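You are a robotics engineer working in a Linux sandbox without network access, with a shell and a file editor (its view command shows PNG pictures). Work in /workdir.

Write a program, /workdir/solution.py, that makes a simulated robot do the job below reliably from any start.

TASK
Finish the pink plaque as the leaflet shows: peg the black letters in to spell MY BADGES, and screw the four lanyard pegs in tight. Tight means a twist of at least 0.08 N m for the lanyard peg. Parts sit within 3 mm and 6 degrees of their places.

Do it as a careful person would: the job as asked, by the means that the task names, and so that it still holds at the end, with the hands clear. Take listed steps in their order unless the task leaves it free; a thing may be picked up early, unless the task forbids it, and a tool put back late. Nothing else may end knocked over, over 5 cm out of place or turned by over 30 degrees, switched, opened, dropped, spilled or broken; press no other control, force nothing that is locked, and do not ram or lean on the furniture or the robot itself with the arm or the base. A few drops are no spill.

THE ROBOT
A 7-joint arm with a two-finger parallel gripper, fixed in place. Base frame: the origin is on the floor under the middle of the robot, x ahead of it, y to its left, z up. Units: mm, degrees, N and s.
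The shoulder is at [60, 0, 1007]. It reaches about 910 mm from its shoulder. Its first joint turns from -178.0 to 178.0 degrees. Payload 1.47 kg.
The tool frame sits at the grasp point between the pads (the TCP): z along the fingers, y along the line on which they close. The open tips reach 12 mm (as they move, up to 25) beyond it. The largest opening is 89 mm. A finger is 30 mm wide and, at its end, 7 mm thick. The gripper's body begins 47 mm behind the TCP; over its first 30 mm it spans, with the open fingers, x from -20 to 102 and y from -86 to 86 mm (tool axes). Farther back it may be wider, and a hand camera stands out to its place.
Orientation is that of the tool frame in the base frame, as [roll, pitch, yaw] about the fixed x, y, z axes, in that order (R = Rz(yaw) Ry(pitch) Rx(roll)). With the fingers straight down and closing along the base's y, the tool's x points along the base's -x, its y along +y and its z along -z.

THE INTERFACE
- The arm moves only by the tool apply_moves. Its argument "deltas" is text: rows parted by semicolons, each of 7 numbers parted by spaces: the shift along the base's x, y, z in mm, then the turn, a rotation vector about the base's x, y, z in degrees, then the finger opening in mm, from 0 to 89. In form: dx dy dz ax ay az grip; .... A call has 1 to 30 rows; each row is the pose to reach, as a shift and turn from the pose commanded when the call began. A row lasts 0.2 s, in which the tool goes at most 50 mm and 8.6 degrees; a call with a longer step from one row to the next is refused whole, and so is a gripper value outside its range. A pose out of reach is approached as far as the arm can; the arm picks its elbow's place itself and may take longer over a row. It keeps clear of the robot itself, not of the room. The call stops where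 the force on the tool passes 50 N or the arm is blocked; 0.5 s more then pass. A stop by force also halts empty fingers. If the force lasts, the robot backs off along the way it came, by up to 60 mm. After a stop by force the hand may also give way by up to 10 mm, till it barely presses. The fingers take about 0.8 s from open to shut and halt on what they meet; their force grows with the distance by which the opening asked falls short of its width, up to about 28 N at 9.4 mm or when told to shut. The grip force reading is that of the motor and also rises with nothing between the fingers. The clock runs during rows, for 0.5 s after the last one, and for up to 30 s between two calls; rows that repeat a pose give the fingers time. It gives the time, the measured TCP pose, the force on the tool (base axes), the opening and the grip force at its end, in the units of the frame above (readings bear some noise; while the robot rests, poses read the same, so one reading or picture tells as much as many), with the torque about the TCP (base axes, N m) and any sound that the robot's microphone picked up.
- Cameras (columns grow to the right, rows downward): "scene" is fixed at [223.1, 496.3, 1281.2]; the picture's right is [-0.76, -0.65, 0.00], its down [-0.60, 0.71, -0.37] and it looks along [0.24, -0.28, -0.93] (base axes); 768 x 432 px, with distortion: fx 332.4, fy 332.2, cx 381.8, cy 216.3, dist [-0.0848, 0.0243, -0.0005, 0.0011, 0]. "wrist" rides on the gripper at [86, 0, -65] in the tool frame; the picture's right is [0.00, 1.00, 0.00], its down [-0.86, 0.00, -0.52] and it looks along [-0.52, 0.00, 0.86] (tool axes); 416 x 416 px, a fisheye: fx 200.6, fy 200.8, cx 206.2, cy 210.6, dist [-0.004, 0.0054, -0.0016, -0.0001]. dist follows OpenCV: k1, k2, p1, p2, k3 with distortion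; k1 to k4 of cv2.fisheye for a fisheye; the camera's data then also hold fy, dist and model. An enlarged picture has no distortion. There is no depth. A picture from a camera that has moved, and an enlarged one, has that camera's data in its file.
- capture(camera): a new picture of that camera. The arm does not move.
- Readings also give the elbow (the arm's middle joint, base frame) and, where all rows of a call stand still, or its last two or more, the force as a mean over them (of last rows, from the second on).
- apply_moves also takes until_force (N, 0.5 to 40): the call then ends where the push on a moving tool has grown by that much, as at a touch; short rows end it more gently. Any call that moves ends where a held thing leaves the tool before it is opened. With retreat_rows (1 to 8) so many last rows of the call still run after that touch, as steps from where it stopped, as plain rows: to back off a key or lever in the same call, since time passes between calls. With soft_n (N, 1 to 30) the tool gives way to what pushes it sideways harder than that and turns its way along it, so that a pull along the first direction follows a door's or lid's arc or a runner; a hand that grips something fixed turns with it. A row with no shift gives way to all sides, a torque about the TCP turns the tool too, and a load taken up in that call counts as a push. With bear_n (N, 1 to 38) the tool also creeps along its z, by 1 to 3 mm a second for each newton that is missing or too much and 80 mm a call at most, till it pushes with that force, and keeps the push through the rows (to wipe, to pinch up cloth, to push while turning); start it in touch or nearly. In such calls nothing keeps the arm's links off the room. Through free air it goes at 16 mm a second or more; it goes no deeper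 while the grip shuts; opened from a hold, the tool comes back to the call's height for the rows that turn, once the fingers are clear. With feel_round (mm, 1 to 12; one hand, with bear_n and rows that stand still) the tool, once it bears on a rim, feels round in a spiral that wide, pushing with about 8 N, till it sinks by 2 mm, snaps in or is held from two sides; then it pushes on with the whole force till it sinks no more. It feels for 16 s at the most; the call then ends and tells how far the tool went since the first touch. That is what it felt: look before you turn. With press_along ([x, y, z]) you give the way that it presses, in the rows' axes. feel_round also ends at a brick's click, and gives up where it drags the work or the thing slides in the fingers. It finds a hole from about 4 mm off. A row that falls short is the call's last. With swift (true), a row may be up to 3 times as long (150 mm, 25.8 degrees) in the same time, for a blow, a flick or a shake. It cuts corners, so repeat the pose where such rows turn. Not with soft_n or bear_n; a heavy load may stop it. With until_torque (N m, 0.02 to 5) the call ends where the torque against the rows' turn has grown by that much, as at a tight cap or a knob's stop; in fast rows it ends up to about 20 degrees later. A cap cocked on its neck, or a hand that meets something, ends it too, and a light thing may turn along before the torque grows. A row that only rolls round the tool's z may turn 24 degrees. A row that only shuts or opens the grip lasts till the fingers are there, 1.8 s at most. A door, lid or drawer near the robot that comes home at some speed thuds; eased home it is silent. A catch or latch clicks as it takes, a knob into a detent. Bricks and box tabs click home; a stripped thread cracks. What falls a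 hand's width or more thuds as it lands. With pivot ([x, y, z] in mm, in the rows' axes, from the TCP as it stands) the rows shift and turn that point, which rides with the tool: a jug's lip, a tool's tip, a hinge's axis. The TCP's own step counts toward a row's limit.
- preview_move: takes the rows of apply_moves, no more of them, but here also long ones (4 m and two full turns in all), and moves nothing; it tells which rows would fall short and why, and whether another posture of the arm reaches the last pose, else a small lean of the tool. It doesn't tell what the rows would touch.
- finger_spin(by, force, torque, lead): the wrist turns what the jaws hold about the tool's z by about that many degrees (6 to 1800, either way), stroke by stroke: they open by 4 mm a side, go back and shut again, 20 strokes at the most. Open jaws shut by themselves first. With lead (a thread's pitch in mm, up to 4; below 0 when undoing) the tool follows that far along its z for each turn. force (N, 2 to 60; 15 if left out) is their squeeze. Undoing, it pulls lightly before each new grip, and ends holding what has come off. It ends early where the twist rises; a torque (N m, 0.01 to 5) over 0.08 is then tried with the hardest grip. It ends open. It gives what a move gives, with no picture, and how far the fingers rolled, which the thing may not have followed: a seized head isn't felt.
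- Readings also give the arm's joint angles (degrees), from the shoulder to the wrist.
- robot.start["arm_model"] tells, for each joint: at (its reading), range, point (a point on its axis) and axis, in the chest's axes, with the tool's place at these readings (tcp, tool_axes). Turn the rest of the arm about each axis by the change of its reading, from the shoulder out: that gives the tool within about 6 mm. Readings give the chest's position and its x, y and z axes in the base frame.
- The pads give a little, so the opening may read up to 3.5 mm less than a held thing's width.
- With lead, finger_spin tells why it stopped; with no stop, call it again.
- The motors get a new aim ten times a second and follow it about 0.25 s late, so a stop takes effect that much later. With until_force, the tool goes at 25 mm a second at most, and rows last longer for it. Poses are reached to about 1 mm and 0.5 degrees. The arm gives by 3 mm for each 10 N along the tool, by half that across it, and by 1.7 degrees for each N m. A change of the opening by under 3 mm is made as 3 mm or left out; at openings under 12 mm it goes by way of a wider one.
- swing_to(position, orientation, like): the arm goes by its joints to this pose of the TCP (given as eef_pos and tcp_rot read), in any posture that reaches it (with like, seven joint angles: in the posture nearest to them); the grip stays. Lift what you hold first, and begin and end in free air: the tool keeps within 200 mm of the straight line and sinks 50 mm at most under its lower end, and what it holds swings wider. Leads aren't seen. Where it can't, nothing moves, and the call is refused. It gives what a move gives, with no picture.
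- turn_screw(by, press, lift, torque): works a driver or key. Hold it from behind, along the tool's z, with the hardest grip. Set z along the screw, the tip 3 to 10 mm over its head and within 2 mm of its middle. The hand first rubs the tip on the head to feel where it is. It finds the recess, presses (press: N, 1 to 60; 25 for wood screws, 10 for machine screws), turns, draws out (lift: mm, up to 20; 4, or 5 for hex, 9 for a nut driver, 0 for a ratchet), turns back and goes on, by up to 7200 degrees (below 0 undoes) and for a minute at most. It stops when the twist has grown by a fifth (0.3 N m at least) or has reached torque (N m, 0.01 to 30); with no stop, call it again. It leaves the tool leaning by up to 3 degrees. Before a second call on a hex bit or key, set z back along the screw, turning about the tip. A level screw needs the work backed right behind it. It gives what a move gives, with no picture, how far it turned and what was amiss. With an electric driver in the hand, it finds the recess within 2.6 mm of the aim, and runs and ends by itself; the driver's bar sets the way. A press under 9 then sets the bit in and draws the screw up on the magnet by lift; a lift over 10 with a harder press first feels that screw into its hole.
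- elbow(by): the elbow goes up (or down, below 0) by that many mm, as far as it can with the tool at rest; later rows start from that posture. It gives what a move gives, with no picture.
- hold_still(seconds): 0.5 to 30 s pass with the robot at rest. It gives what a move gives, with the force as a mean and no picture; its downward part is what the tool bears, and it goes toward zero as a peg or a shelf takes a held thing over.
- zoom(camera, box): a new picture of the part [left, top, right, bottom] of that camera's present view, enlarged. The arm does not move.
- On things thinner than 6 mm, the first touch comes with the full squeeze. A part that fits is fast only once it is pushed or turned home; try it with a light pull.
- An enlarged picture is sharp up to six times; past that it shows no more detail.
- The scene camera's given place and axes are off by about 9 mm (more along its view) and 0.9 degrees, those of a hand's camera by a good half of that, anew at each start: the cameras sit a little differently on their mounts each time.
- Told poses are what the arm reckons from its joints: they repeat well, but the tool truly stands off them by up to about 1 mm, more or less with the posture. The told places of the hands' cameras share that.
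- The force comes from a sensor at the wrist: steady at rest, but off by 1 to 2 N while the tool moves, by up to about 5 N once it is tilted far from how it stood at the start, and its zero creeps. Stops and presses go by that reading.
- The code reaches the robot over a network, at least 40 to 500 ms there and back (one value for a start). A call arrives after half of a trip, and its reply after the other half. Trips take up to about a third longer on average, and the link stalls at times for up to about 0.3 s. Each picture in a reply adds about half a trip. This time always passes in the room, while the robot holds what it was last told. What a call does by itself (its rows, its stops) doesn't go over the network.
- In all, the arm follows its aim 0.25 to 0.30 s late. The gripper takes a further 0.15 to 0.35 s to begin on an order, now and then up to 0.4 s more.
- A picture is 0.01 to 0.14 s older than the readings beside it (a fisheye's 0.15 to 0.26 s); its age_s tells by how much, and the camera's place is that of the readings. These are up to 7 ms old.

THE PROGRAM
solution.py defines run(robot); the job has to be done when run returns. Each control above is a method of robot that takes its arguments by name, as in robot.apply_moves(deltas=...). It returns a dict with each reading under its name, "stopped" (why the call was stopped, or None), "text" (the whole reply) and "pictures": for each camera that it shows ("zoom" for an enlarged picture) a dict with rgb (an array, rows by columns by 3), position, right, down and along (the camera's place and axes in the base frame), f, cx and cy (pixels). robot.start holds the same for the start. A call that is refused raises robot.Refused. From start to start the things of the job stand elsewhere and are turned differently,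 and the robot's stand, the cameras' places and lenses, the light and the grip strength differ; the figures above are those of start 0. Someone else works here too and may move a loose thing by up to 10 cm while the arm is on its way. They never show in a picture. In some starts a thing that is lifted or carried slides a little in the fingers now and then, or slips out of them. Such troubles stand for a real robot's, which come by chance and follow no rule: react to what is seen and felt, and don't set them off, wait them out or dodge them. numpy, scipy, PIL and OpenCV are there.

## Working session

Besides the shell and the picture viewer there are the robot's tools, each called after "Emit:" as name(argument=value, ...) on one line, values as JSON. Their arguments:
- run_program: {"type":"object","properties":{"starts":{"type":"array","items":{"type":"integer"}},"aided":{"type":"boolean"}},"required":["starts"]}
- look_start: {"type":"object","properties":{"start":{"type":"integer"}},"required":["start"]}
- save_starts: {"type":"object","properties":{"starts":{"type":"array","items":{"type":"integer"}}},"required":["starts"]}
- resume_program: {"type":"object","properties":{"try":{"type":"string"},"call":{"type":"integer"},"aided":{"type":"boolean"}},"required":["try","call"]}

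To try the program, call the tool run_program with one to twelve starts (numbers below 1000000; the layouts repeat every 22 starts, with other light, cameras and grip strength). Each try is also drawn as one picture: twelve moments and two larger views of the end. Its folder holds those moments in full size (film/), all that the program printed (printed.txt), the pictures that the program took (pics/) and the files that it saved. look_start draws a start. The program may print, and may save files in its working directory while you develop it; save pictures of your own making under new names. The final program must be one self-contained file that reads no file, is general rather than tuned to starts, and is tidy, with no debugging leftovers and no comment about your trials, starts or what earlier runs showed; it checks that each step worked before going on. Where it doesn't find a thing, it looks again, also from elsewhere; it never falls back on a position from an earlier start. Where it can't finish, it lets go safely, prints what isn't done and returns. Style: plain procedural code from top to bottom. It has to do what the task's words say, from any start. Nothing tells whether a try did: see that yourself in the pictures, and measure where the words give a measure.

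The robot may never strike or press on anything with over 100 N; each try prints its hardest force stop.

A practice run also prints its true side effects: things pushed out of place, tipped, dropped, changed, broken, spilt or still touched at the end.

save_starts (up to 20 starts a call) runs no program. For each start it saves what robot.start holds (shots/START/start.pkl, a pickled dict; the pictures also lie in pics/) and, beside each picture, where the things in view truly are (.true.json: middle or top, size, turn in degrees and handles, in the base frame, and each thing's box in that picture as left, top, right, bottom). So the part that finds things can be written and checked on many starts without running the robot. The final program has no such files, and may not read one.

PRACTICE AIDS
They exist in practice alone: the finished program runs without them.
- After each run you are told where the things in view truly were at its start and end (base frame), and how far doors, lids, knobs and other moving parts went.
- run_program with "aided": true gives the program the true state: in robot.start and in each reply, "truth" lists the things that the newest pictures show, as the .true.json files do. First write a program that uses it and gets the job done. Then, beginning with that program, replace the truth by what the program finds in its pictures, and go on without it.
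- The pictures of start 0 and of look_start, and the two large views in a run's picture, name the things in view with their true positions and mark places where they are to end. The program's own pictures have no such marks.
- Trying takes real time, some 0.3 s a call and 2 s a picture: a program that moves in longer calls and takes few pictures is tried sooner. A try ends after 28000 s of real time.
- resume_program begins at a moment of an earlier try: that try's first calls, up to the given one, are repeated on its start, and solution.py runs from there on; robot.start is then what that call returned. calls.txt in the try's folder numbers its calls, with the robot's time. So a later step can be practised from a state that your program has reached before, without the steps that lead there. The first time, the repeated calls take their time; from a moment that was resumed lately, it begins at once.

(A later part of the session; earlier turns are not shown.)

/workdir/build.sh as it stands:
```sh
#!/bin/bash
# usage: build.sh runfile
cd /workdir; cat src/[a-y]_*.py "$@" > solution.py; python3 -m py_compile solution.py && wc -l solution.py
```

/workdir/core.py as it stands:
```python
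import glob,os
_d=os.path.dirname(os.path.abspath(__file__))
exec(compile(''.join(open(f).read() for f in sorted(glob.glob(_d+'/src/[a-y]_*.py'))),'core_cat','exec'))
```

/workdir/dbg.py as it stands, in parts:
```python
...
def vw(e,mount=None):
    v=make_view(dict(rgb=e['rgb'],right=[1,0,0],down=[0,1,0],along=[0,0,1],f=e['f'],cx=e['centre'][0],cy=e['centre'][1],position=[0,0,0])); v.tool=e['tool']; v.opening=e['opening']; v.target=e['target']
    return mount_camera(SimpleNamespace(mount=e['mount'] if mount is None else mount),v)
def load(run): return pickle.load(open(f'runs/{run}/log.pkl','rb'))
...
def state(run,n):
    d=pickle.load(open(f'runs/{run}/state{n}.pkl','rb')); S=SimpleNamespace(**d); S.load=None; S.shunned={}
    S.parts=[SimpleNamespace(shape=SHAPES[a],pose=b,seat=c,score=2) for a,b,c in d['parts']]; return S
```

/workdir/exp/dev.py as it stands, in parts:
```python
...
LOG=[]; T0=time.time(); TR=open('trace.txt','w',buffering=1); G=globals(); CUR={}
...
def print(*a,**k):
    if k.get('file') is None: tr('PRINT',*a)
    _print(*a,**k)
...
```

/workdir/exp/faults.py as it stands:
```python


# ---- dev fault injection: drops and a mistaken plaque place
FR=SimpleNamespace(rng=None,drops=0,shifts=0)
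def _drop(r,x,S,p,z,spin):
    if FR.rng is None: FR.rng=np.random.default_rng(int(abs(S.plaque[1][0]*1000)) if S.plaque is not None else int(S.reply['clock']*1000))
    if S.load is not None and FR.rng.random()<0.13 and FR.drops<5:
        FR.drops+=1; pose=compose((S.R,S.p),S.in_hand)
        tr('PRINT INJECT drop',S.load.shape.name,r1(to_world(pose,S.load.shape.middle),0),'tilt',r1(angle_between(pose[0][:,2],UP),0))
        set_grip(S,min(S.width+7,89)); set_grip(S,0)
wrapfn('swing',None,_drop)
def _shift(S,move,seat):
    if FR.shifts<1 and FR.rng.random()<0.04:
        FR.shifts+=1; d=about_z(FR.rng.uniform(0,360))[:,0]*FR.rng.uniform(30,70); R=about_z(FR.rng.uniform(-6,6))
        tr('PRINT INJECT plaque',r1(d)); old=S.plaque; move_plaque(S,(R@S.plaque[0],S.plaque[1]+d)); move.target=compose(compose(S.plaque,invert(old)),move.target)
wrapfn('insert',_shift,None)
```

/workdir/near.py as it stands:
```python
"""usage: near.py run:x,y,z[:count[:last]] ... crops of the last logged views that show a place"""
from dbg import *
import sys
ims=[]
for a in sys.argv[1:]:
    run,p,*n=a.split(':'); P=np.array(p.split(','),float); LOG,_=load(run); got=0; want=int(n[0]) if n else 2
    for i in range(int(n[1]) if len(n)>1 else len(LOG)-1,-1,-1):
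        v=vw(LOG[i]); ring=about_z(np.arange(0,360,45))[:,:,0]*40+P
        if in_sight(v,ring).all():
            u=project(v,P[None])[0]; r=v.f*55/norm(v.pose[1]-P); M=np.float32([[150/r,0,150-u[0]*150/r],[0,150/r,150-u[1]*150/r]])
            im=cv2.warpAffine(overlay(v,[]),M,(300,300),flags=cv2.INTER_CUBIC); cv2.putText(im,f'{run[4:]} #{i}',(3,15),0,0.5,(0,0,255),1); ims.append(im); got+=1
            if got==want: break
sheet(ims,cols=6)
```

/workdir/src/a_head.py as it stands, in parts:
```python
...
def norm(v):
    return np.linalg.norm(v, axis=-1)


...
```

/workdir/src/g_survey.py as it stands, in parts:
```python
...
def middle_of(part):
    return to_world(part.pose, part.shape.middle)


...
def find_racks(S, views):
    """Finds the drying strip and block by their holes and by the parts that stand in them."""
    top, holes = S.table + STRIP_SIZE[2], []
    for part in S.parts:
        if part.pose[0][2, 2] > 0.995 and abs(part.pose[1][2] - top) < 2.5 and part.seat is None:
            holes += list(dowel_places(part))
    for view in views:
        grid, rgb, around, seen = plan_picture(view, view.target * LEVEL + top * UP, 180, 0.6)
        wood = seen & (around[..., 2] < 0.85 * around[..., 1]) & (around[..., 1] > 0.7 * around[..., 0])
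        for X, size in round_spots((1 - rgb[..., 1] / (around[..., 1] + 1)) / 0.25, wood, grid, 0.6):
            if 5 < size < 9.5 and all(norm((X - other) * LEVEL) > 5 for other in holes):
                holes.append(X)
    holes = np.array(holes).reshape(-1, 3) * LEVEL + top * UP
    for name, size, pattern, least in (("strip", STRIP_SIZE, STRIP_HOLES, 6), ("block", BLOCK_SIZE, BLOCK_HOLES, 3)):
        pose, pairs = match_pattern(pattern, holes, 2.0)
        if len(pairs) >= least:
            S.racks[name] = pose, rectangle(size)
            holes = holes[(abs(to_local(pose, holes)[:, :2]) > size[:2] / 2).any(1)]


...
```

```bash
cd /workdir && export OMP_NUM_THREADS=1 OPENBLAS_NUM_THREADS=1; cat > t10.py <<'E'
from dbg import *
import core
run='018_start32'; LOG,_=load(run); S=state(run,1)
views=[vw(e) for e in LOG[:30] if e['tag'] in('look_from_above','survey')][:14]
mp=core.match_pattern
def m(p,h,t,*a):
    r=mp(p,h,t,*a); print(len(p),len(r[1]),np.round(h[:,:2]).tolist()); return r
core.match_pattern=m; S.racks={}; find_racks(S,views); print(S.racks.keys()); print([(p.shape.name[0],np.round(middle_of(p)).tolist()) for p in S.parts])
E
python3 t10.py; python3 near.py 018_start32:590,20,756:4:21
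```

```text
16 16 [[349.0, 314.0], [353.0, 271.0], [55.0, 393.0], [55.0, 401.0], [182.0, 457.0], [289.0, 327.0], [309.0, 361.0], [229.0, 399.0], [253.0, 414.0], [207.0, 437.0], [442.0, 180.0], [461.0, 208.0], [399.0, 220.0], [403.0, 261.0], [538.0, 90.0], [572.0, 95.0], [518.0, 129.0], [487.0, 135.0], [662.0, -47.0], [674.0, 5.0]]
4 2 [[55.0, 393.0], [55.0, 401.0], [662.0, -47.0], [674.0, 5.0]]
dict_keys(['strip'])
[('B', [130.0, 524.0, 751.0]), ('G', [113.0, 438.0, 754.0]), ('S', [270.0, 575.0, 753.0]), ('E', [336.0, 195.0, 754.0]), ('M', [351.0, 292.0, 762.0]), ('Y', [421.0, 153.0, 758.0]), ('D', [463.0, 76.0, 753.0]), ('A', [537.0, 39.0, 758.0]), ('l', [589.0, -68.0, 752.0]), ('l', [561.0, -24.0, 752.0]), ('l', [716.0, 37.0, 751.0]), ('l', [742.0, 73.0, 752.0])]
```

View /workdir/v/m.png

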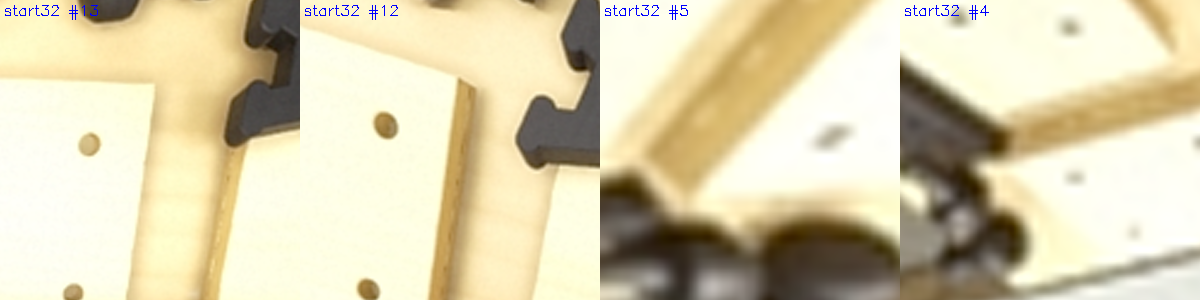

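```bash
cd /workdir && export OMP_NUM_THREADS=1 OPENBLAS_NUM_THREADS=1; sed -i 's/(around\[..., 2\] < 0.85 \* around\[..., 1\])/(around[..., 2] < 0.95 * around[..., 1])/' src/g_survey.py; python3 t10.py | tail -3 | cut -c1-300; cat > t11.py <<'E'
from dbg import *
import sys
for run in sys.argv[1:]:
    LOG,_=load(run); S=state(run,1); old=dict(S.racks)
    views=[vw(e) for e in LOG[:30] if e['tag'] in('look_from_above','survey')][:14]
    S.racks={}; find_racks(S,views); print(run[4:],[(k,round(norm(v[0][1]-old[k][0][1]),1) if k in old else 'new') for k,v in S.racks.items()],end='; ')
E
python3 t11.py $(cd runs; ls -d 017_* 018_*)
```

```text
4 4 [[55.0, 393.0], [55.0, 401.0], [638.0, -30.0], [603.0, 5.0], [674.0, 5.0], [638.0, 40.0], [662.0, -47.0]]
dict_keys(['strip', 'block'])
[('B', [130.0, 524.0, 751.0]), ('G', [113.0, 438.0, 754.0]), ('S', [270.0, 575.0, 753.0]), ('E', [336.0, 195.0, 754.0]), ('M', [351.0, 292.0, 762.0]), ('Y', [421.0, 153.0, 758.0]), ('D', [463.0, 76.0, 753.0]), ('A', [537.0, 39.0, 758.0]), ('l', [589.0, -68.0, 752.0]), ('l', [561.0, -24.0, 752.0]), (
start11 [('strip', np.float64(0.0)), ('block', np.float64(0.0))]; start12 [('strip', np.float64(0.0)), ('block', np.float64(0.0))]; start14 [('strip', np.float64(0.0)), ('block', np.float64(0.0))]; start15 [('strip', np.float64(0.0)), ('block', np.float64(0.0))]; start16 [('strip', np.float64(0.0)), ('block', np.float64(0.0))]; start17 [('strip', np.float64(0.2)), ('block', np.float64(0.0))]; start18 [('strip', np.float64(0.0)), ('block', np.float64(0.0))]; start19 [('strip', np.float64(0.0)), ('block', np.float64(0.0))]; start2 [('strip', np.float64(0.0)), ('block', np.float64(0.0))]; start20 [('strip', np.float64(0.0)), ('block', np.float64(0.0))]; start7 [('strip', np.float64(0.0)), ('block', np.float64(0.0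))]; start9 [('strip', np.float64(0.1)), ('block', np.float64(0.0))]; start22 [('strip', np.float64(0.0)), ('block', np.float64(0.0))]; start23 [('strip', np.float64(0.0)), ('block', np.float64(0.0))]; start25 [('strip', np.float64(0.0)), ('block', np.float64(0.0))]; start26 [('strip', np.float64(0.0)), ('block', np.float64(0.0))]; start27 [('strip', np.float64(0.0)), ('block', np.float64(0.0))]; start28 [('strip', np.float64(0.0)), ('block', np.float64(0.0))]; start30 [('strip', np.float64(0.0)), ('block', np.float64(0.0))]; start32 [('strip', np.float64(0.1)), ('block', 'new')]; start33 [('strip', np.float64(0.0)), ('block', np.float64(0.0))]; start35 [('strip', np.float64(0.0)), ('block', np.float64(0.0))]; start40 [('strip', np.float64(0.0)), ('block', np.float64(0.0))]; start43 [('strip', np.float64(0.0)), ('block', np.float64(0.0))]; 
```

```bash
cd /workdir && cp -r src old/src_019 && ./build.sh exp/dev.py exp/faults.py
```

```text
1868 solution.py
```

Emit:
run_program(starts=[44,45,46,48,51,53,54,56,58,60,62,63], aided=true)

```text
start 44: the program ran to its end; ended at 2277 s after 1006 calls; force stops 0; side effects: none; picture: runs/019_start44/film.png
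truly, at the start (base frame, mm): pink badge plaque middle [587.0, 401.0, 750.0], turned -46.0 degrees; thick letter m middle [422.0, 363.0, 758.0], turned -51.0 degrees; thick letter y middle [440.0, 261.0, 752.0], turned 162.0 degrees; thick letter b middle [308.0, 590.0, 747.0], turned -47.0 degrees; thick letter a middle [844.0, 203.0, 749.0], turned 117.0 degrees; thick letter d middle [576.0, 209.0, 758.0], turned -38.0 degrees; thick letter g middle [266.0, 437.0, 753.0], turned -135.0 degrees; thick letter e middle [364.0, 315.0, 750.0], turned -9.0 degrees; thick letter s middle [371.0, 414.0, 758.0], turned -31.0 degrees; lanyard peg middle [642.0, 50.0, 751.0], turned -96.0 degrees; lanyard peg middle [576.0, 77.0, 751.0], turned -117.0 degrees; lanyard peg middle [705.0, -13.0, 751.0], turned -111.0 degrees; lanyard peg middle [752.0, 17.0, 751.0], turned -132.0 degrees; drying block middle [709.0, 76.0, 748.0], turned -45.0 degrees; drying strip middle [447.0, 337.0, 748.0], turned -45.0 degrees
truly, at the end (base frame, mm): pink badge plaque middle [584.0, 402.0, 750.0], turned -46.0 degrees; thick letter m middle [475.0, 551.0, 761.0], turned -46.0 degrees; thick letter y middle [515.0, 511.0, 761.0], turned -46.0 degrees; thick letter b middle [564.0, 460.0, 761.0], turned -46.0 degrees; thick letter a middle [600.0, 422.0, 761.0], turned -46.0 degrees; thick letter d middle [637.0, 386.0, 761.0], turned -46.0 degrees; thick letter g middle [671.0, 351.0, 761.0], turned -45.0 degrees; thick letter e middle [706.0, 316.0, 761.0], turned -46.0 degrees; thick letter s middle [737.0, 284.0, 761.0], turned -46.0 degrees; lanyard peg middle [516.0, 412.0, 776.0], turned -84.0 degrees; lanyard peg middle [439.0, 490.0, 776.0], turned 176.0 degrees; lanyard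 peg middle [593.0, 333.0, 776.0], turned -152.0 degrees; lanyard peg middle [670.0, 255.0, 776.0], turned -83.0 degrees; drying strip middle [448.0, 338.0, 748.0], turned -45.0 degrees; plaque leaflet middle [807.0, 520.0, 873.0], turned -55.0 degrees
truly, parts that move: red gift box right inner wall turns from 90 (shut) to 0 (open) degrees: 0 at the start, 0 to 0 on the way, 0 at the end; red gift box right wall top turns from 90 (shut) to 0 (open) degrees: 0 at the start, 0 to 0 on the way, 0 at the end; red gift box right front ear turns from 90 (shut) to 0 (open) degrees: -0 at the start, -0 to -0 on the way, -0 at the end
Setback in seat_part: it slipped out of the fingers.
Setback in seat_part: it slipped out of the fingers.
Setback in seat_part: it slipped out of the fingers.
Setback in seat_part: it slipped out of the fingers.
Setback in seat_part: it slipped out of the fingers.
Setback in seat_part: it is not where it was.
All letters are in and all pegs are tight.

start 45: the program ran to its end; ended at 2684 s after 1316 calls; force stops 0; side effects: none; picture: runs/019_start45/film.png
truly, at the start (base frame, mm): pink badge plaque middle [591.0, 352.0, 750.0], turned -46.0 degrees; thick letter m middle [395.0, 328.0, 758.0], turned -52.0 degrees; thick letter y middle [497.0, 223.0, 758.0], turned -56.0 degrees; thick letter b middle [340.0, 258.0, 747.0], turned -73.0 degrees; thick letter a middle [537.0, 39.0, 749.0], turned -159.0 degrees; thick letter d middle [546.0, 172.0, 758.0], turned -39.0 degrees; thick letter g middle [177.0, 500.0, 751.0], turned -131.0 degrees; thick letter e middle [437.0, 169.0, 750.0], turned 130.0 degrees; thick letter s middle [274.0, 361.0, 750.0], turned -119.0 degrees; lanyard peg middle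 [685.0, 65.0, 751.0], turned -40.0 degrees; lanyard peg middle [636.0, -43.0, 751.0], turned -54.0 degrees; lanyard peg middle [780.0, -6.0, 751.0], turned -179.0 degrees; lanyard peg middle [826.0, 77.0, 751.0], turned -67.0 degrees; drying strip middle [420.0, 302.0, 748.0], turned -46.0 degrees; drying block middle [709.0, 5.0, 748.0], turned -45.0 degrees
truly, at the end (base frame, mm): pink badge plaque middle [588.0, 352.0, 750.0], turned -46.0 degrees; thick letter m middle [479.0, 502.0, 761.0], turned -46.0 degrees; thick letter y middle [518.0, 461.0, 761.0], turned -46.0 degrees; thick letter b middle [568.0, 410.0, 761.0], turned -46.0 degrees; thick letter a middle [604.0, 372.0, 761.0], turned -46.0 degrees; thick letter d middle [640.0, 335.0, 761.0], turned -46.0 degrees; thick letter g middle [675.0, 300.0, 761.0], turned -46.0 degrees; thick letter e middle [709.0, 265.0, 761.0], turned -46.0 degrees; thick letter s middle [739.0, 233.0, 761.0], turned -46.0 degrees; lanyard peg middle [596.0, 283.0, 776.0], turned 71.0 degrees; lanyard peg middle [443.0, 441.0, 776.0], turned 100.0 degrees; lanyard peg middle [672.0, 204.0, 776.0], turned 46.0 degrees; lanyard peg middle [519.0, 362.0, 776.0], turned -63.0 degrees; drying strip middle [420.0, 303.0, 748.0], turned -46.0 degrees; plaque leaflet middle [663.0, 575.0, 873.0], turned -47.0 degrees
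truly, parts that move: red gift box right inner wall turns from 90 (shut) to 0 (open) degrees: 0 at the start, 0 to 0 on the way, 0 at the end; red gift box right wall top turns from 90 (shut) to 0 (open) degrees: 0 at the start, 0 to 0 on the way, 0 at the end; red gift box right front ear turns from 90 (shut) to 0 (open) degrees: -0 at the start, -0 to -0 on the way, -0 at the end
Setback in seat_part: it slipped out of the fingers.
Setback in seat_part: it slipped out of the fingers.
Setback in seat_part: the lanyard peg does not get to its seat.
Setback in seat_part: it slipped out of the fingers.
All letters are in and all pegs are tight.

start 46: the program ran to its end; ended at 2657 s after 1206 calls; force stops 0; side effects: none; picture: runs/019_start46/film.png
truly, at the start (base frame, mm): pink badge plaque middle [538.0, 353.0, 750.0], turned 138.0 degrees; thick letter m middle [351.0, 292.0, 758.0], turned -51.0 degrees; thick letter y middle [455.0, 189.0, 758.0], turned -55.0 degrees; thick letter b middle [240.0, 575.0, 747.0], turned 68.0 degrees; thick letter a middle [558.0, 85.0, 758.0], turned -58.0 degrees; thick letter d middle [505.0, 138.0, 758.0], turned -38.0 degrees; thick letter g middle [138.0, 496.0, 750.0], turned -154.0 degrees; thick letter e middle [355.0, 191.0, 750.0], turned -58.0 degrees; thick letter s middle [239.0, 301.0, 750.0], turned 13.0 degrees; lanyard peg middle [410.0, 118.0, 751.0], turned -157.0 degrees; lanyard peg middle [699.0, 51.0, 751.0], turned -107.0 degrees; lanyard peg middle [805.0, 149.0, 751.0], turned -45.0 degrees; lanyard peg middle [521.0, 28.0, 751.0], turned -84.0 degrees; little name plaque middle [182.0, 641.0, 749.0], turned 39.0 degrees; red gift box right inner wall middle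 [40.0, 674.0, 741.0], turned to 0.0 degrees (shut 90.0, open 0.0); red gift box right wall top middle [21.0, 693.0, 741.0], turned to 0.0 degrees (shut 90.0, open 0.0)
truly, at the end (base frame, mm): pink badge plaque middle [530.0, 352.0, 750.0], turned 138.0 degrees; thick letter m middle [650.0, 210.0, 761.0], turned 138.0 degrees; thick letter y middle [608.0, 248.0, 761.0], turned 138.0 degrees; thick letter b middle [555.0, 295.0, 761.0], turned 138.0 degrees; thick letter a middle [516.0, 330.0, 761.0], turned 138.0 degrees; thick letter d middle [477.0, 364.0, 761.0], turned 138.0 degrees; thick letter g middle [440.0, 397.0, 761.0], turned 138.0 degrees; thick letter e middle [404.0, 430.0, 761.0], turned 138.0 degrees; thick letter s middle [371.0, 460.0, 761.0], turned 138.0 degrees; lanyard peg middle [681.0, 273.0, 776.0], turned -63.0 degrees; lanyard peg middle [517.0, 420.0, 776.0], turned 96.0 degrees; lanyard peg middle [599.0, 346.0, 776.0], turned 99.0 degrees; lanyard peg middle [435.0, 493.0, 776.0], turned 92.0 degrees; drying strip middle [377.0, 267.0, 748.0], turned -45.0 degrees; plaque leaflet middle [695.0, 539.0, 873.0], turned -55.0 degrees; drying block middle [639.0, 5.0, 748.0], turned -45.0 degrees
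truly, parts that move: red gift box right inner wall turns from 90 (shut) to 0 (open) degrees: 0 at the start, 0 to 0 on the way, 0 at the end; red gift box right wall top turns from 90 (shut) to 0 (open) degrees: 0 at the start, 0 to 0 on the way, 0 at the end; red gift box right front ear turns from 90 (shut) to 0 (open) degrees: -0 at the start, -0 to -0 on the way, -0 at the end
Setback in seat_part: it slipped out of the fingers.
Setback in seat_part: it slipped out of the fingers.
Setback in seat_part: it slipped out of the fingers.
Setback in seat_part: it would not go into its holes.
Setback in put_back: it slipped out of the fingers.
Setback in seat_part: it is not where it was.
Setback in seat_part: it slipped out of the fingers.
All letters are in and all pegs are tight.

start 48: the program ran to its end; ended at 2781 s after 1785 calls; force stops 0; side effects: plaque peg2 on the floor; picture: runs/019_start48/film.png
truly, at the start (base frame, mm): pink badge plaque middle [506.0, 277.0, 750.0], turned -42.0 degrees; thick letter m middle [351.0, 221.0, 758.0], turned -51.0 degrees; thick letter y middle [455.0, 118.0, 758.0], turned -55.0 degrees; thick letter b middle [247.0, 326.0, 758.0], turned -57.0 degrees; thick letter a middle [791.0, 67.0, 749.0], turned 64.0 degrees; thick letter d middle [505.0, 68.0, 758.0], turned -38.0 degrees; thick letter g middle [114.0, 455.0, 750.0], turned -63.0 degrees; thick letter e middle [349.0, 126.0, 750.0], turned 40.0 degrees; thick letter s middle [253.0, 232.0, 749.0], turned -89.0 degrees; lanyard peg middle [703.0, -82.0, 751.0], turned 78.0 degrees; lanyard peg middle [397.0, 65.0, 751.0], turned 63.0 degrees; lanyard peg middle [456.0, -9.0, 751.0], turned -134.0 degrees; lanyard peg middle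 [524.0, -57.0, 751.0], turned 76.0 degrees; drying strip middle [377.0, 196.0, 748.0], turned -45.0 degrees; drying block middle [639.0, -66.0, 748.0], turned -45.0 degrees
truly, at the end (base frame, mm): pink badge plaque middle [505.0, 277.0, 750.0], turned -42.0 degrees; thick letter m middle [387.0, 419.0, 761.0], turned -42.0 degrees; thick letter y middle [429.0, 382.0, 761.0], turned -42.0 degrees; thick letter b middle [481.0, 333.0, 761.0], turned -43.0 degrees; thick letter a middle [519.0, 298.0, 761.0], turned -43.0 degrees; thick letter d middle [558.0, 263.0, 761.0], turned -43.0 degrees; thick letter g middle [594.0, 230.0, 761.0], turned -43.0 degrees; thick letter e middle [630.0, 197.0, 761.0], turned -42.0 degrees; thick letter s middle [664.0, 167.0, 761.0], turned -42.0 degrees; lanyard peg middle [517.0, 209.0, 776.0], turned 31.0 degrees; lanyard peg middle [355.0, 357.0, 776.0], turned 138.0 degrees; lanyard peg middle [436.0, 283.0, 776.0], turned 88.0 degrees; drying strip middle [377.0, 196.0, 748.0], turned -45.0 degrees; plaque leaflet middle [659.0, 467.0, 873.0], turned -53.0 degrees
truly, parts that move: red gift box right inner wall turns from 90 (shut) to 0 (open) degrees: 0 at the start, 0 to 0 on the way, 0 at the end; red gift box right front ear turns from 90 (shut) to 0 (open) degrees: -0 at the start, -0 to -0 on the way, -0 at the end; red gift box right wall top turns from 90 (shut) to 0 (open) degrees: 0 at the start, 0 to 0 on the way, 0 at the end; red gift box right back ear turns from 90 (shut) to 0 (open) degrees: 0 at the start, 0 to 0 on the way, 0 at the end; red gift box right outer wall turns from 90 (shut) to 0 (open) degrees: 0 at the start, 0 to 0 on the way, 0 at the end
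Setback in seat_part: it slipped out of the fingers.
Setback in seat_part: it slipped out of the fingers.
Setback in seat_part: it slipped out of the fingers.
Setback in seat_part: it is not where it was.
Setback in seat_part: it slipped out of the fingers.
Setback in seat_part: it slipped out of the fingers.
Setback in seat_part: it is not where it was.
Setback in seat_part: the lanyard peg was not found.
Setback in seat_part: the lanyard peg was not found.
Setback in seat_part: the lanyard peg was not found.
Setback in seat_part: the lanyard peg was not found.
Setback in seat_part: the lanyard peg was not found.
Setback in seat_part: the lanyard peg was not found.
Setback in seat_part: the lanyard peg was not found.
Setback in seat_part: the lanyard peg was not found.
Setback in seat_part: the lanyard peg was not found.
Not done: lanyard peg

start 51: the program ran to its end; ended at 1992 s after 1020 calls; force stops 0; side effects: none; picture: runs/019_start51/film.png
truly, at the start (base frame, mm): pink badge plaque middle [557.0, 329.0, 750.0], turned -46.0 degrees; thick letter m middle [387.0, 257.0, 758.0], turned -51.0 degrees; thick letter y middle [467.0, 71.0, 749.0], turned -65.0 degrees; thick letter b middle [381.0, 165.0, 747.0], turned 36.0 degrees; thick letter a middle [593.0, 50.0, 758.0], turned -58.0 degrees; thick letter d middle [540.0, 103.0, 758.0], turned -38.0 degrees; thick letter g middle [169.0, 482.0, 750.0], turned 83.0 degrees; thick letter e middle [352.0, 359.0, 753.0], turned -151.0 degrees; thick letter s middle [257.0, 275.0, 750.0], turned 118.0 degrees; lanyard peg middle [504.0, 23.0, 751.0], turned -175.0 degrees; lanyard peg middle [577.0, -50.0, 751.0], turned 180.0 degrees; lanyard peg middle [765.0, 77.0,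 751.0], turned -117.0 degrees; lanyard peg middle [539.0, -10.0, 751.0], turned -175.0 degrees; little name plaque middle [217.0, 606.0, 749.0], turned 39.0 degrees; red gift box right inner wall middle [75.0, 639.0, 741.0], turned to 0.0 degrees (shut 90.0, open 0.0); drying strip middle [412.0, 231.0, 748.0], turned -45.0 degrees
truly, at the end (base frame, mm): pink badge plaque middle [556.0, 329.0, 750.0], turned -45.0 degrees; thick letter m middle [445.0, 476.0, 761.0], turned -45.0 degrees; thick letter y middle [484.0, 437.0, 761.0], turned -45.0 degrees; thick letter b middle [535.0, 386.0, 761.0], turned -45.0 degrees; thick letter a middle [571.0, 350.0, 761.0], turned -45.0 degrees; thick letter d middle [609.0, 313.0, 761.0], turned -45.0 degrees; thick letter g middle [643.0, 278.0, 761.0], turned -45.0 degrees; thick letter e middle [678.0, 244.0, 761.0], turned -45.0 degrees; thick letter s middle [710.0, 212.0, 761.0], turned -45.0 degrees; lanyard peg middle [566.0, 260.0, 776.0], turned -117.0 degrees; lanyard peg middle [410.0, 415.0, 776.0], turned 25.0 degrees; lanyard peg middle [643.0, 182.0, 776.0], turned -54.0 degrees; lanyard peg middle [488.0, 338.0, 776.0], turned -8.0 degrees; drying strip middle [412.0, 231.0, 748.0], turned -45.0 degrees; plaque leaflet middle [697.0, 504.0, 873.0], turned -40.0 degrees
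truly, parts that move: red gift box right inner wall turns from 90 (shut) to 0 (open) degrees: 0 at the start, 0 to 0 on the way, 0 at the end; red gift box right wall top turns from 90 (shut) to 0 (open) degrees: 0 at the start, 0 to 0 on the way, 0 at the end; red gift box right front ear turns from 90 (shut) to 0 (open) degrees: -0 at the start, -0 to -0 on the way, -0 at the end; red gift box right back ear turns from 90 (shut) to 0 (open) degrees: 0 at the start, 0 to 0 on the way, 0 at the end
Setback in seat_part: it slipped out of the fingers.
Setback in seat_part: it slipped out of the fingers.
Setback in seat_part: it slipped out of the fingers.
Setback in seat_part: it slipped out of the fingers.
Setback in seat_part: it slipped out of the fingers.
Setback in seat_part: it slipped out of the fingers.
All letters are in and all pegs are tight.

start 53: the program did not end by itself; ended at 0 s after 0 calls; force stops 0; side effects: none; picture: runs/019_start53/film.png
truly, at the start (base frame, mm): pink badge plaque middle [505.0, 274.0, 750.0], turned -46.0 degrees; thick letter m middle [351.0, 221.0, 758.0], turned -51.0 degrees; thick letter y middle [455.0, 118.0, 758.0], turned -55.0 degrees; thick letter b middle [127.0, 442.0, 747.0], turned -86.0 degrees; thick letter a middle [558.0, 15.0, 758.0], turned -58.0 degrees; thick letter d middle [505.0, 68.0, 758.0], turned -38.0 degrees; thick letter g middle [315.0, 571.0, 750.0], turned 101.0 degrees; thick letter e middle [393.0, 75.0, 750.0], turned 23.0 degrees; thick letter s middle [306.0, 170.0, 750.0], turned 52.0 degrees; lanyard peg middle [786.0, 78.0, 751.0], turned -97.0 degrees; lanyard peg middle [633.0, -132.0, 751.0], turned -51.0 degrees; lanyard peg middle [542.0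, -98.0, 751.0], turned -168.0 degrees; lanyard peg middle [467.0, -11.0, 751.0], turned -68.0 degrees; drying block middle [648.0, -56.0, 748.0], turned -43.0 degrees; drying strip middle [377.0, 196.0, 748.0], turned -45.0 degrees
truly, at the end (base frame, mm): pink badge plaque middle [505.0, 274.0, 750.0], turned -46.0 degrees; thick letter m middle [351.0, 221.0, 758.0], turned -51.0 degrees; thick letter y middle [455.0, 118.0, 758.0], turned -55.0 degrees; thick letter b middle [127.0, 442.0, 747.0], turned -86.0 degrees; thick letter a middle [558.0, 15.0, 758.0], turned -58.0 degrees; thick letter d middle [505.0, 68.0, 758.0], turned -38.0 degrees; thick letter g middle [315.0, 571.0, 750.0], turned 101.0 degrees; thick letter e middle [393.0, 75.0, 750.0], turned 23.0 degrees; thick letter s middle [306.0, 170.0, 750.0], turned 52.0 degrees; lanyard peg middle [786.0, 78.0, 751.0], turned -97.0 degrees; lanyard peg middle [633.0, -132.0, 751.0], turned -51.0 degrees; lanyard peg middle [542.0, -98.0, 751.0], turned -168.0 degrees; lanyard peg middle [467.0, -11.0, 751.0], turned -68.0 degrees; drying block middle [648.0, -56.0, 748.0], turned -43.0 degrees; drying strip middle [377.0, 196.0, 748.0], turned -45.0 degrees

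start 54: the program ran to its end; ended at 3439 s after 1870 calls; force stops 0; side effects: none; picture: runs/019_start54/film.png
truly, at the start (base frame, mm): pink badge plaque middle [565.0, 351.0, 750.0], turned -45.0 degrees; thick letter m middle [351.0, 292.0, 758.0], turned -51.0 degrees; thick letter y middle [422.0, 154.0, 755.0], turned 65.0 degrees; thick letter b middle [130.0, 526.0, 747.0], turned -81.0 degrees; thick letter a middle [538.0, 40.0, 755.0], turned 36.0 degrees; thick letter d middle [462.0, 76.0, 748.0], turned -139.0 degrees; thick letter g middle [113.0, 438.0, 750.0], turned -38.0 degrees; thick letter e middle [336.0, 195.0, 750.0], turned 148.0 degrees; thick letter s middle [270.0, 575.0, 750.0], turned -170.0 degrees; lanyard peg middle [735.0, 76.0, 751.0], turned 158.0 degrees; lanyard peg middle [587.0, -75.0, 751.0], turned -107.0 degrees; lanyard peg middle [555.0, -19.0, 751.0], turned -168.0 degrees; lanyard peg middle [709.0, 32.0, 751.0], turned 159.0 degrees; drying block middle [638.0, 5.0, 748.0], turned -45.0 degrees; drying strip middle [377.0, 267.0, 748.0], turned -45.0 degrees
truly, at the end (base frame, mm): pink badge plaque middle [561.0, 350.0, 750.0], turned -45.0 degrees; thick letter m middle [450.0, 498.0, 761.0], turned -45.0 degrees; thick letter y middle [489.0, 458.0, 761.0], turned -45.0 degrees; thick letter b middle [540.0, 408.0, 761.0], turned -45.0 degrees; thick letter a middle [576.0, 371.0, 761.0], turned -45.0 degrees; thick letter d middle [613.0, 334.0, 761.0], turned -45.0 degrees; thick letter g middle [648.0, 300.0, 761.0], turned -45.0 degrees; thick letter e middle [683.0, 265.0, 761.0], turned -45.0 degrees; thick letter s middle [714.0, 233.0, 761.0], turned -45.0 degrees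; lanyard peg middle [570.0, 282.0, 776.0], turned -70.0 degrees; lanyard peg middle [492.0, 359.0, 776.0], turned -6.0 degrees; lanyard peg middle [414.0, 437.0, 776.0], turned 154.0 degrees; lanyard peg middle [648.0, 204.0, 776.0], turned -26.0 degrees; drying strip middle [377.0, 267.0, 748.0], turned -45.0 degrees; plaque leaflet middle [738.0, 469.0, 873.0], turned -50.0 degrees; drying block middle [638.0, 5.0, 748.0], turned -45.0 degrees
truly, parts that move: red gift box right inner wall turns from 90 (shut) to 0 (open) degrees: 0 at the start, 0 to 0 on the way, 0 at the end; red gift box right outer wall turns from 90 (shut) to 0 (open) degrees: 0 at the start, 0 to 0 on the way, 0 at the end; red gift box right front ear turns from 90 (shut) to 0 (open) degrees: -0 at the start, -0 to -0 on the way, -0 at the end; red gift box right wall top turns from 90 (shut) to 0 (open) degrees: 0 at the start, 0 to 0 on the way, 0 at the end; red gift box right back ear turns from 90 (shut) to 0 (open) degrees: 0 at the start, 0 to 0 on the way, 0 at the end
Setback in seat_part: it slipped out of the fingers.
Setback in seat_part: it slipped out of the fingers.
Setback in seat_part: it slipped out of the fingers.
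Setback in seat_part: it slipped out of the fingers.
Setback in seat_part: it slipped out of the fingers.
Setback in seat_part: the lanyard peg does not get to its seat.
Setback in seat_part: it sits badly in the fingers.
Setback in seat_part: it is not where it was.
Setback in seat_part: the lanyard peg does not get to its seat.
All letters are in and all pegs are tight.

start 56: the program ran to its end; ended at 3283 s after 1597 calls; force stops 0; side effects: none; picture: runs/019_start56/film.png
truly, at the start (base frame, mm): pink badge plaque middle [535.0, 359.0, 750.0], turned -46.0 degrees; thick letter m middle [316.0, 328.0, 758.0], turned -51.0 degrees; thick letter y middle [411.0, 283.0, 758.0], turned -159.0 degrees; thick letter b middle [96.0, 546.0, 747.0], turned 53.0 degrees; thick letter a middle [372.0, 147.0, 748.0], turned -129.0 degrees; thick letter d middle [470.0, 174.0, 758.0], turned -38.0 degrees; thick letter g middle [132.0, 423.0, 750.0], turned -119.0 degrees; thick letter e middle [324.0, 235.0, 754.0], turned -56.0 degrees; thick letter s middle [180.0, 352.0, 750.0], turned 115.0 degrees; lanyard peg middle [725.0, 76.0, 751.0], turned -65.0 degrees; lanyard peg middle [566.0, -48.0, 751.0], turned -71.0 degrees; lanyard peg middle [424.0, 108.0, 751.0], turned -152.0 degrees; lanyard peg middle [652.0, 7.0, 751.0], turned -96.0 degrees; drying block middle [603.0, 41.0, 748.0], turned -45.0 degrees
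truly, at the end (base frame, mm): pink badge plaque middle [531.0, 359.0, 750.0], turned -46.0 degrees; thick letter m middle [422.0, 508.0, 761.0], turned -46.0 degrees; thick letter y middle [461.0, 468.0, 761.0], turned -46.0 degrees; thick letter b middle [511.0, 417.0, 761.0], turned -46.0 degrees; thick letter a middle [546.0, 379.0, 761.0], turned -45.0 degrees; thick letter d middle [583.0, 342.0, 761.0], turned -46.0 degrees; thick letter g middle [617.0, 307.0, 761.0], turned -46.0 degrees; thick letter e middle [651.0, 272.0, 761.0], turned -46.0 degrees; thick letter s middle [683.0, 240.0, 761.0], turned -46.0 degrees; lanyard peg middle [462.0, 369.0, 776.0], turned -66.0 degrees; lanyard peg middle [385.0, 448.0, 776.0], turned 144.0 degrees; lanyard peg middle [615.0, 211.0, 776.0], turned 110.0 degrees; lanyard peg middle [539.0, 290.0, 776.0], turned 108.0 degrees; drying strip middle [341.0, 302.0, 748.0], turned -45.0 degrees; plaque leaflet middle [620.0, 576.0, 873.0], turned -47.0 degrees; drying block middle [603.0, 41.0, 748.0], turned -45.0 degrees
truly, parts that move: red gift box right inner wall turns from 90 (shut) to 0 (open) degrees: 0 at the start, 0 to 0 on the way, 0 at the end; red gift box right wall top turns from 90 (shut) to 0 (open) degrees: 0 at the start, 0 to 0 on the way, 0 at the end; red gift box right front ear turns from 90 (shut) to 0 (open) degrees: -0 at the start, -0 to -0 on the way, -0 at the end
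Setback in seat_part: it slipped out of the fingers.
Setback in seat_part: the hand met something.
Setback in seat_part: it slipped out of the fingers.
Setback in seat_part: it slipped out of the fingers.
Setback in seat_part: it is not where it was.
Setback in seat_part: it sits badly in the fingers.
Setback in seat_part: it slipped out of the fingers.
Setback in seat_part: the plaque has moved.
Setback in seat_part: it slipped out of the fingers.
Setback in seat_part: it slipped out of the fingers.
Setback in seat_part: it slipped out of the fingers.
Setback in seat_part: it slipped out of the fingers.
Setback in seat_part: it is not where it was.
Setback in seat_part: it slipped out of the fingers.
All letters are in and all pegs are tight.

start 58: the program ran to its end; ended at 1675 s after 857 calls; force stops 0; side effects: none; picture: runs/019_start58/film.png
truly, at the start (base frame, mm): pink badge plaque middle [449.0, 526.0, 750.0], turned -44.0 degrees; thick letter m middle [245.0, 469.0, 758.0], turned -51.0 degrees; thick letter y middle [349.0, 238.0, 749.0], turned -93.0 degrees; thick letter b middle [288.0, 318.0, 747.0], turned -141.0 degrees; thick letter a middle [452.0, 262.0, 758.0], turned -58.0 degrees; thick letter d middle [187.0, 423.0, 748.0], turned 2.0 degrees; thick letter g middle [17.0, 683.0, 750.0], turned 95.0 degrees; thick letter e middle [296.0, 418.0, 758.0], turned -34.0 degrees; thick letter s middle [216.0, 811.0, 750.0], turned -34.0 degrees; lanyard peg middle [684.0, 281.0, 751.0], turned -158.0 degrees; lanyard peg middle [567.0, 236.0, 751.0], turned 27.0 degrees; lanyard peg middle [526.0, 78.0, 751.0], turned -55.0 degrees; lanyard peg middle [634.0, 259.0, 751.0], turned 78.0 degrees; drying strip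 middle [271.0, 443.0, 748.0], turned -45.0 degrees; little name plaque middle [75.0, 818.0, 749.0], turned 39.0 degrees
truly, at the end (base frame, mm): pink badge plaque middle [444.0, 527.0, 750.0], turned -44.0 degrees; thick letter m middle [331.0, 673.0, 761.0], turned -44.0 degrees; thick letter y middle [371.0, 634.0, 761.0], turned -44.0 degrees; thick letter b middle [422.0, 584.0, 761.0], turned -45.0 degrees; thick letter a middle [459.0, 548.0, 761.0], turned -45.0 degrees; thick letter d middle [496.0, 511.0, 761.0], turned -44.0 degrees; thick letter g middle [532.0, 477.0, 761.0], turned -44.0 degrees; thick letter e middle [567.0, 443.0, 761.0], turned -44.0 degrees; thick letter s middle [599.0, 412.0, 761.0], turned -44.0 degrees; lanyard peg middle [454.0, 458.0, 776.0], turned 139.0 degrees; lanyard peg middle [532.0, 381.0, 776.0], turned 6.0 degrees; lanyard peg middle [375.0, 535.0, 776.0], turned 180.0 degrees; lanyard peg middle [296.0, 612.0, 776.0], turned 161.0 degrees; drying strip middle [271.0, 443.0, 748.0], turned -45.0 degrees; plaque leaflet middle [636.0, 635.0, 873.0], turned -46.0 degrees; drying block middle [532.0, 182.0, 748.0], turned -45.0 degrees
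truly, parts that move: red gift box right inner wall turns from 90 (shut) to 0 (open) degrees: 0 at the start, 0 to 0 on the way, 0 at the end; red gift box right front ear turns from 90 (shut) to 0 (open) degrees: -0 at the start, -0 to -0 on the way, -0 at the end; red gift box right wall top turns from 90 (shut) to 0 (open) degrees: 0 at the start, 0 to 0 on the way, 0 at the end; red gift box right back ear turns from 90 (shut) to 0 (open) degrees: 0 at the start, 0 to 0 on the way, 0 at the end
Setback in seat_part: it slipped out of the fingers.
Setback in seat_part: it slipped out of the fingers.
Setback in seat_part: it slipped out of the fingers.
Setback in seat_part: it slipped out of the fingers.
Setback in seat_part: it slipped out of the fingers.
All letters are in and all pegs are tight.

start 60: the program did not end by itself; ended at 0 s after 0 calls; force stops 0; side effects: none; picture: runs/019_start60/film.png
truly, at the start (base frame, mm): pink badge plaque middle [529.0, 418.0, 750.0], turned -43.0 degrees; thick letter m middle [351.0, 363.0, 758.0], turned -51.0 degrees; thick letter y middle [365.0, 236.0, 749.0], turned 144.0 degrees; thick letter b middle [95.0, 577.0, 747.0], turned 87.0 degrees; thick letter a middle [558.0, 156.0, 758.0], turned -58.0 degrees; thick letter d middle [447.0, 189.0, 753.0], turned -47.0 degrees; thick letter g middle [314.0, 647.0, 750.0], turned -67.0 degrees; thick letter e middle [402.0, 312.0, 758.0], turned -34.0 degrees; thick letter s middle [300.0, 414.0, 758.0], turned -31.0 degrees; lanyard peg middle [724.0, 66.0, 751.0], turned -40.0 degrees; lanyard peg middle [517.0, 95.0, 751.0], turned 72.0 degrees; lanyard peg middle [738.0, 160.0, 751.0], turned -77.0 degrees; lanyard peg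 middle [638.0, 14.0, 751.0], turned 26.0 degrees; drying block middle [642.0, 86.0, 748.0], turned -48.0 degrees
truly, at the end (base frame, mm): pink badge plaque middle [529.0, 418.0, 750.0], turned -43.0 degrees; thick letter m middle [351.0, 363.0, 758.0], turned -51.0 degrees; thick letter y middle [365.0, 236.0, 749.0], turned 144.0 degrees; thick letter b middle [95.0, 577.0, 747.0], turned 87.0 degrees; thick letter a middle [558.0, 156.0, 758.0], turned -58.0 degrees; thick letter d middle [447.0, 189.0, 753.0], turned -47.0 degrees; thick letter g middle [314.0, 647.0, 750.0], turned -67.0 degrees; thick letter e middle [402.0, 312.0, 758.0], turned -34.0 degrees; thick letter s middle [300.0, 414.0, 758.0], turned -31.0 degrees; lanyard peg middle [724.0, 66.0, 751.0], turned -40.0 degrees; lanyard peg middle [517.0, 95.0, 751.0], turned 72.0 degrees; lanyard peg middle [738.0, 160.0, 751.0], turned -77.0 degrees; lanyard peg middle [638.0, 14.0, 751.0], turned 26.0 degrees; drying block middle [642.0, 86.0, 748.0], turned -48.0 degrees

start 62: the program ran to its end; ended at 2177 s after 1311 calls; force stops 0; side effects: none; picture: runs/019_start62/film.png
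truly, at the start (base frame, mm): pink badge plaque middle [403.0, 388.0, 750.0], turned -47.0 degrees; thick letter m middle [201.0, 261.0, 750.0], turned 35.0 degrees; thick letter y middle [354.0, 226.0, 758.0], turned -54.0 degrees; thick letter b middle [173.0, 603.0, 747.0], turned -140.0 degrees; thick letter a middle [428.0, 53.0, 749.0], turned 58.0 degrees; thick letter d middle [357.0, 115.0, 748.0], turned -41.0 degrees; thick letter g middle [105.0, 397.0, 752.0], turned 115.0 degrees; thick letter e middle [261.0, 199.0, 750.0], turned -147.0 degrees; thick letter s middle [198.0, 378.0, 758.0], turned -30.0 degrees; lanyard peg middle [568.0, -37.0, 751.0], turned 71.0 degrees; lanyard peg middle [492.0, -49.0, 751.0], turned -65.0 degrees; lanyard peg middle [691.0, 101.0, 751.0], turned -48.0 degrees; lanyard peg middle [721.0, 196.0, 751.0], turned -58.0 degrees; drying strip middle [276.0, 302.0, 748.0], turned -44.0 degrees
truly, at the end (base frame, mm): pink badge plaque middle [402.0, 387.0, 750.0], turned -46.0 degrees; thick letter m middle [294.0, 537.0, 761.0], turned -46.0 degrees; thick letter y middle [333.0, 497.0, 761.0], turned -46.0 degrees; thick letter b middle [382.0, 445.0, 761.0], turned -46.0 degrees; thick letter a middle [418.0, 408.0, 761.0], turned -47.0 degrees; thick letter d middle [454.0, 370.0, 761.0], turned -46.0 degrees; thick letter g middle [488.0, 334.0, 761.0], turned -46.0 degrees; thick letter e middle [522.0, 299.0, 761.0], turned -46.0 degrees; thick letter s middle [553.0, 267.0, 761.0], turned -46.0 degrees; lanyard peg middle [333.0, 398.0, 776.0], turned 167.0 degrees; lanyard peg middle [257.0, 477.0, 776.0], turned -64.0 degrees; lanyard peg middle [429.0, 232.0, 751.0], turned 4.0 degrees; lanyard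 peg middle [409.0, 318.0, 776.0], turned 55.0 degrees; drying strip middle [276.0, 302.0, 748.0], turned -44.0 degrees; plaque leaflet middle [594.0, 548.0, 873.0], turned -49.0 degrees; drying block middle [541.0, 58.0, 748.0], turned -43.0 degrees
truly, parts that move: red gift box right inner wall turns from 90 (shut) to 0 (open) degrees: 0 at the start, 0 to 0 on the way, 0 at the end; red gift box right wall top turns from 90 (shut) to 0 (open) degrees: 0 at the start, 0 to 0 on the way, 0 at the end; red gift box right front ear turns from 90 (shut) to 0 (open) degrees: -0 at the start, -0 to -0 on the way, -0 at the end; red gift box right back ear turns from 90 (shut) to 0 (open) degrees: 0 at the start, 0 to 0 on the way, 0 at the end
Setback in seat_part: it slipped out of the fingers.
Setback in seat_part: it is not where it was.
Setback in seat_part: it slipped out of the fingers.
Setback in seat_part: it slipped out of the fingers.
Setback in seat_part: it slipped out of the fingers.
Setback in seat_part: it is not where it was.
Setback in seat_part: it did not stay in its insert.
Setback in seat_part: it is not where it was.
Setback in seat_part: it is not where it was.
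Setback in seat_part: it is not where it was.
Setback in seat_part: it slipped out of the fingers.
Setback in seat_part: no grasp was found.
Setback in seat_part: no grasp was found.
Setback in seat_part: no grasp was found.
Setback in seat_part: no grasp was found.
Setback in seat_part: no grasp was found.
Setback in seat_part: no grasp was found.
Setback in seat_part: no grasp was found.
Setback in seat_part: no grasp was found.
Setback in seat_part: no grasp was found.
Not done: lanyard peg

start 63: the program ran to its end; ended at 3164 s after 1636 calls; force stops 0; side effects: none; picture: runs/019_start63/film.png
truly, at the start (base frame, mm): pink badge plaque middle [397.0, 449.0, 750.0], turned -46.0 degrees; thick letter m middle [198.0, 350.0, 750.0], turned 147.0 degrees; thick letter y middle [301.0, 235.0, 749.0], turned 127.0 degrees; thick letter b middle [118.0, 528.0, 758.0], turned -56.0 degrees; thick letter a middle [432.0, 220.0, 758.0], turned -57.0 degrees; thick letter d middle [378.0, 273.0, 758.0], turned -37.0 degrees; thick letter g middle [22.0, 601.0, 753.0], turned -124.0 degrees; thick letter e middle [251.0, 295.0, 750.0], turned -120.0 degrees; thick letter s middle [87.0, 457.0, 750.0], turned 129.0 degrees; lanyard peg middle [734.0, 280.0, 751.0], turned 56.0 degrees; lanyard peg middle [438.0, 79.0, 751.0], turned -167.0 degrees; lanyard peg middle [553.0, 18.0, 750.0], turned -48.0 degrees; lanyard peg middle [377.0, 167.0, 751.0], turned -116.0 degrees; drying strip middle [249.0, 400.0, 748.0], turned -44.0 degrees; plaque leaflet middle [525.0, 667.0, 873.0], turned -39.0 degrees
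truly, at the end (base frame, mm): pink badge plaque middle [394.0, 449.0, 750.0], turned -46.0 degrees; thick letter m middle [285.0, 598.0, 761.0], turned -46.0 degrees; thick letter y middle [324.0, 558.0, 761.0], turned -45.0 degrees; thick letter b middle [373.0, 506.0, 761.0], turned -46.0 degrees; thick letter a middle [409.0, 469.0, 761.0], turned -46.0 degrees; thick letter d middle [446.0, 432.0, 761.0], turned -46.0 degrees; thick letter g middle [480.0, 397.0, 761.0], turned -46.0 degrees; thick letter e middle [515.0, 362.0, 761.0], turned -46.0 degrees; thick letter s middle [546.0, 329.0, 761.0], turned -46.0 degrees; lanyard peg middle [325.0, 459.0, 776.0], turned -44.0 degrees; lanyard peg middle [249.0, 538.0, 776.0], turned 40.0 degrees; lanyard peg middle [402.0, 380.0, 776.0], turned -69.0 degrees; lanyard peg middle [479.0, 301.0, 776.0], turned -44.0 degrees; drying strip middle [249.0, 400.0, 748.0], turned -44.0 degrees; plaque leaflet middle [525.0, 667.0, 873.0], turned -39.0 degrees
truly, parts that move: red gift box right inner wall turns from 90 (shut) to 0 (open) degrees: 0 at the start, 0 to 0 on the way, 0 at the end; red gift box right wall top turns from 90 (shut) to 0 (open) degrees: 0 at the start, 0 to 0 on the way, 0 at the end; red gift box right front ear turns from 90 (shut) to 0 (open) degrees: -0 at the start, -0 to -0 on the way, -0 at the end
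Setback in seat_part: it slipped out of the fingers.
Setback in seat_part: it slipped out of the fingers.
Setback in seat_part: it slipped out of the fingers.
Setback in seat_part: it slipped out of the fingers.
Setback in seat_part: it slipped out of the fingers.
Setback in seat_part: it slipped out of the fingers.
Setback in seat_part: the lanyard peg does not get to its seat.
Setback in seat_part: the lanyard peg does not get to its seat.
All letters are in and all pegs are tight.
```

```bash
cd /workdir; ls -la runs/019_start53 runs/019_start60; for f in runs/019_start53/*.txt runs/019_start60/*.txt; do echo "-- $f"; head -20 $f; done; export OMP_NUM_THREADS=1 OPENBLAS_NUM_THREADS=1; /usr/bin/env python3 - <<'E'
import time,resource
t=time.time()
from core import *
print(time.time()-t, resource.getrusage(resource.RUSAGE_SELF).ru_maxrss/1e3,'MB')
E
free -m
```

```text
runs/019_start53:
total 868
drwxr-xr-x  4 agent agent   4096 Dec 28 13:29 .
drwxr-xr-x 89 agent agent   4096 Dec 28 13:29 ..
drwxr-xr-x  2 agent agent   4096 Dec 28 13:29 film
-rw-r--r--  1 agent agent 779496 Jan  1  1970 film.png
drwxr-xr-x  2 agent agent   4096 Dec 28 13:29 pics
-rw-r--r--  1 agent agent      0 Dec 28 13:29 printed.txt
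-rw-r--r--  1 agent agent  89476 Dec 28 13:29 solution.py

runs/019_start60:
total 936
drwxr-xr-x  4 agent agent   4096 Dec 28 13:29 .
drwxr-xr-x 89 agent agent   4096 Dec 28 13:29 ..
drwxr-xr-x  2 agent agent   4096 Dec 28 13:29 film
-rw-r--r--  1 agent agent 848343 Jan  1  1970 film.png
drwxr-xr-x  2 agent agent   4096 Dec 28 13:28 pics
-rw-r--r--  1 agent agent      0 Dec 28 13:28 printed.txt
-rw-r--r--  1 agent agent  89476 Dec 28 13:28 solution.py
-- runs/019_start53/printed.txt
-- runs/019_start60/printed.txt
6.800852298736572 858.156 MB
               total        used        free      shared  buff/cache   available
Mem:            3984         593        3283          13         351        3391
Swap:              0           0           0
```

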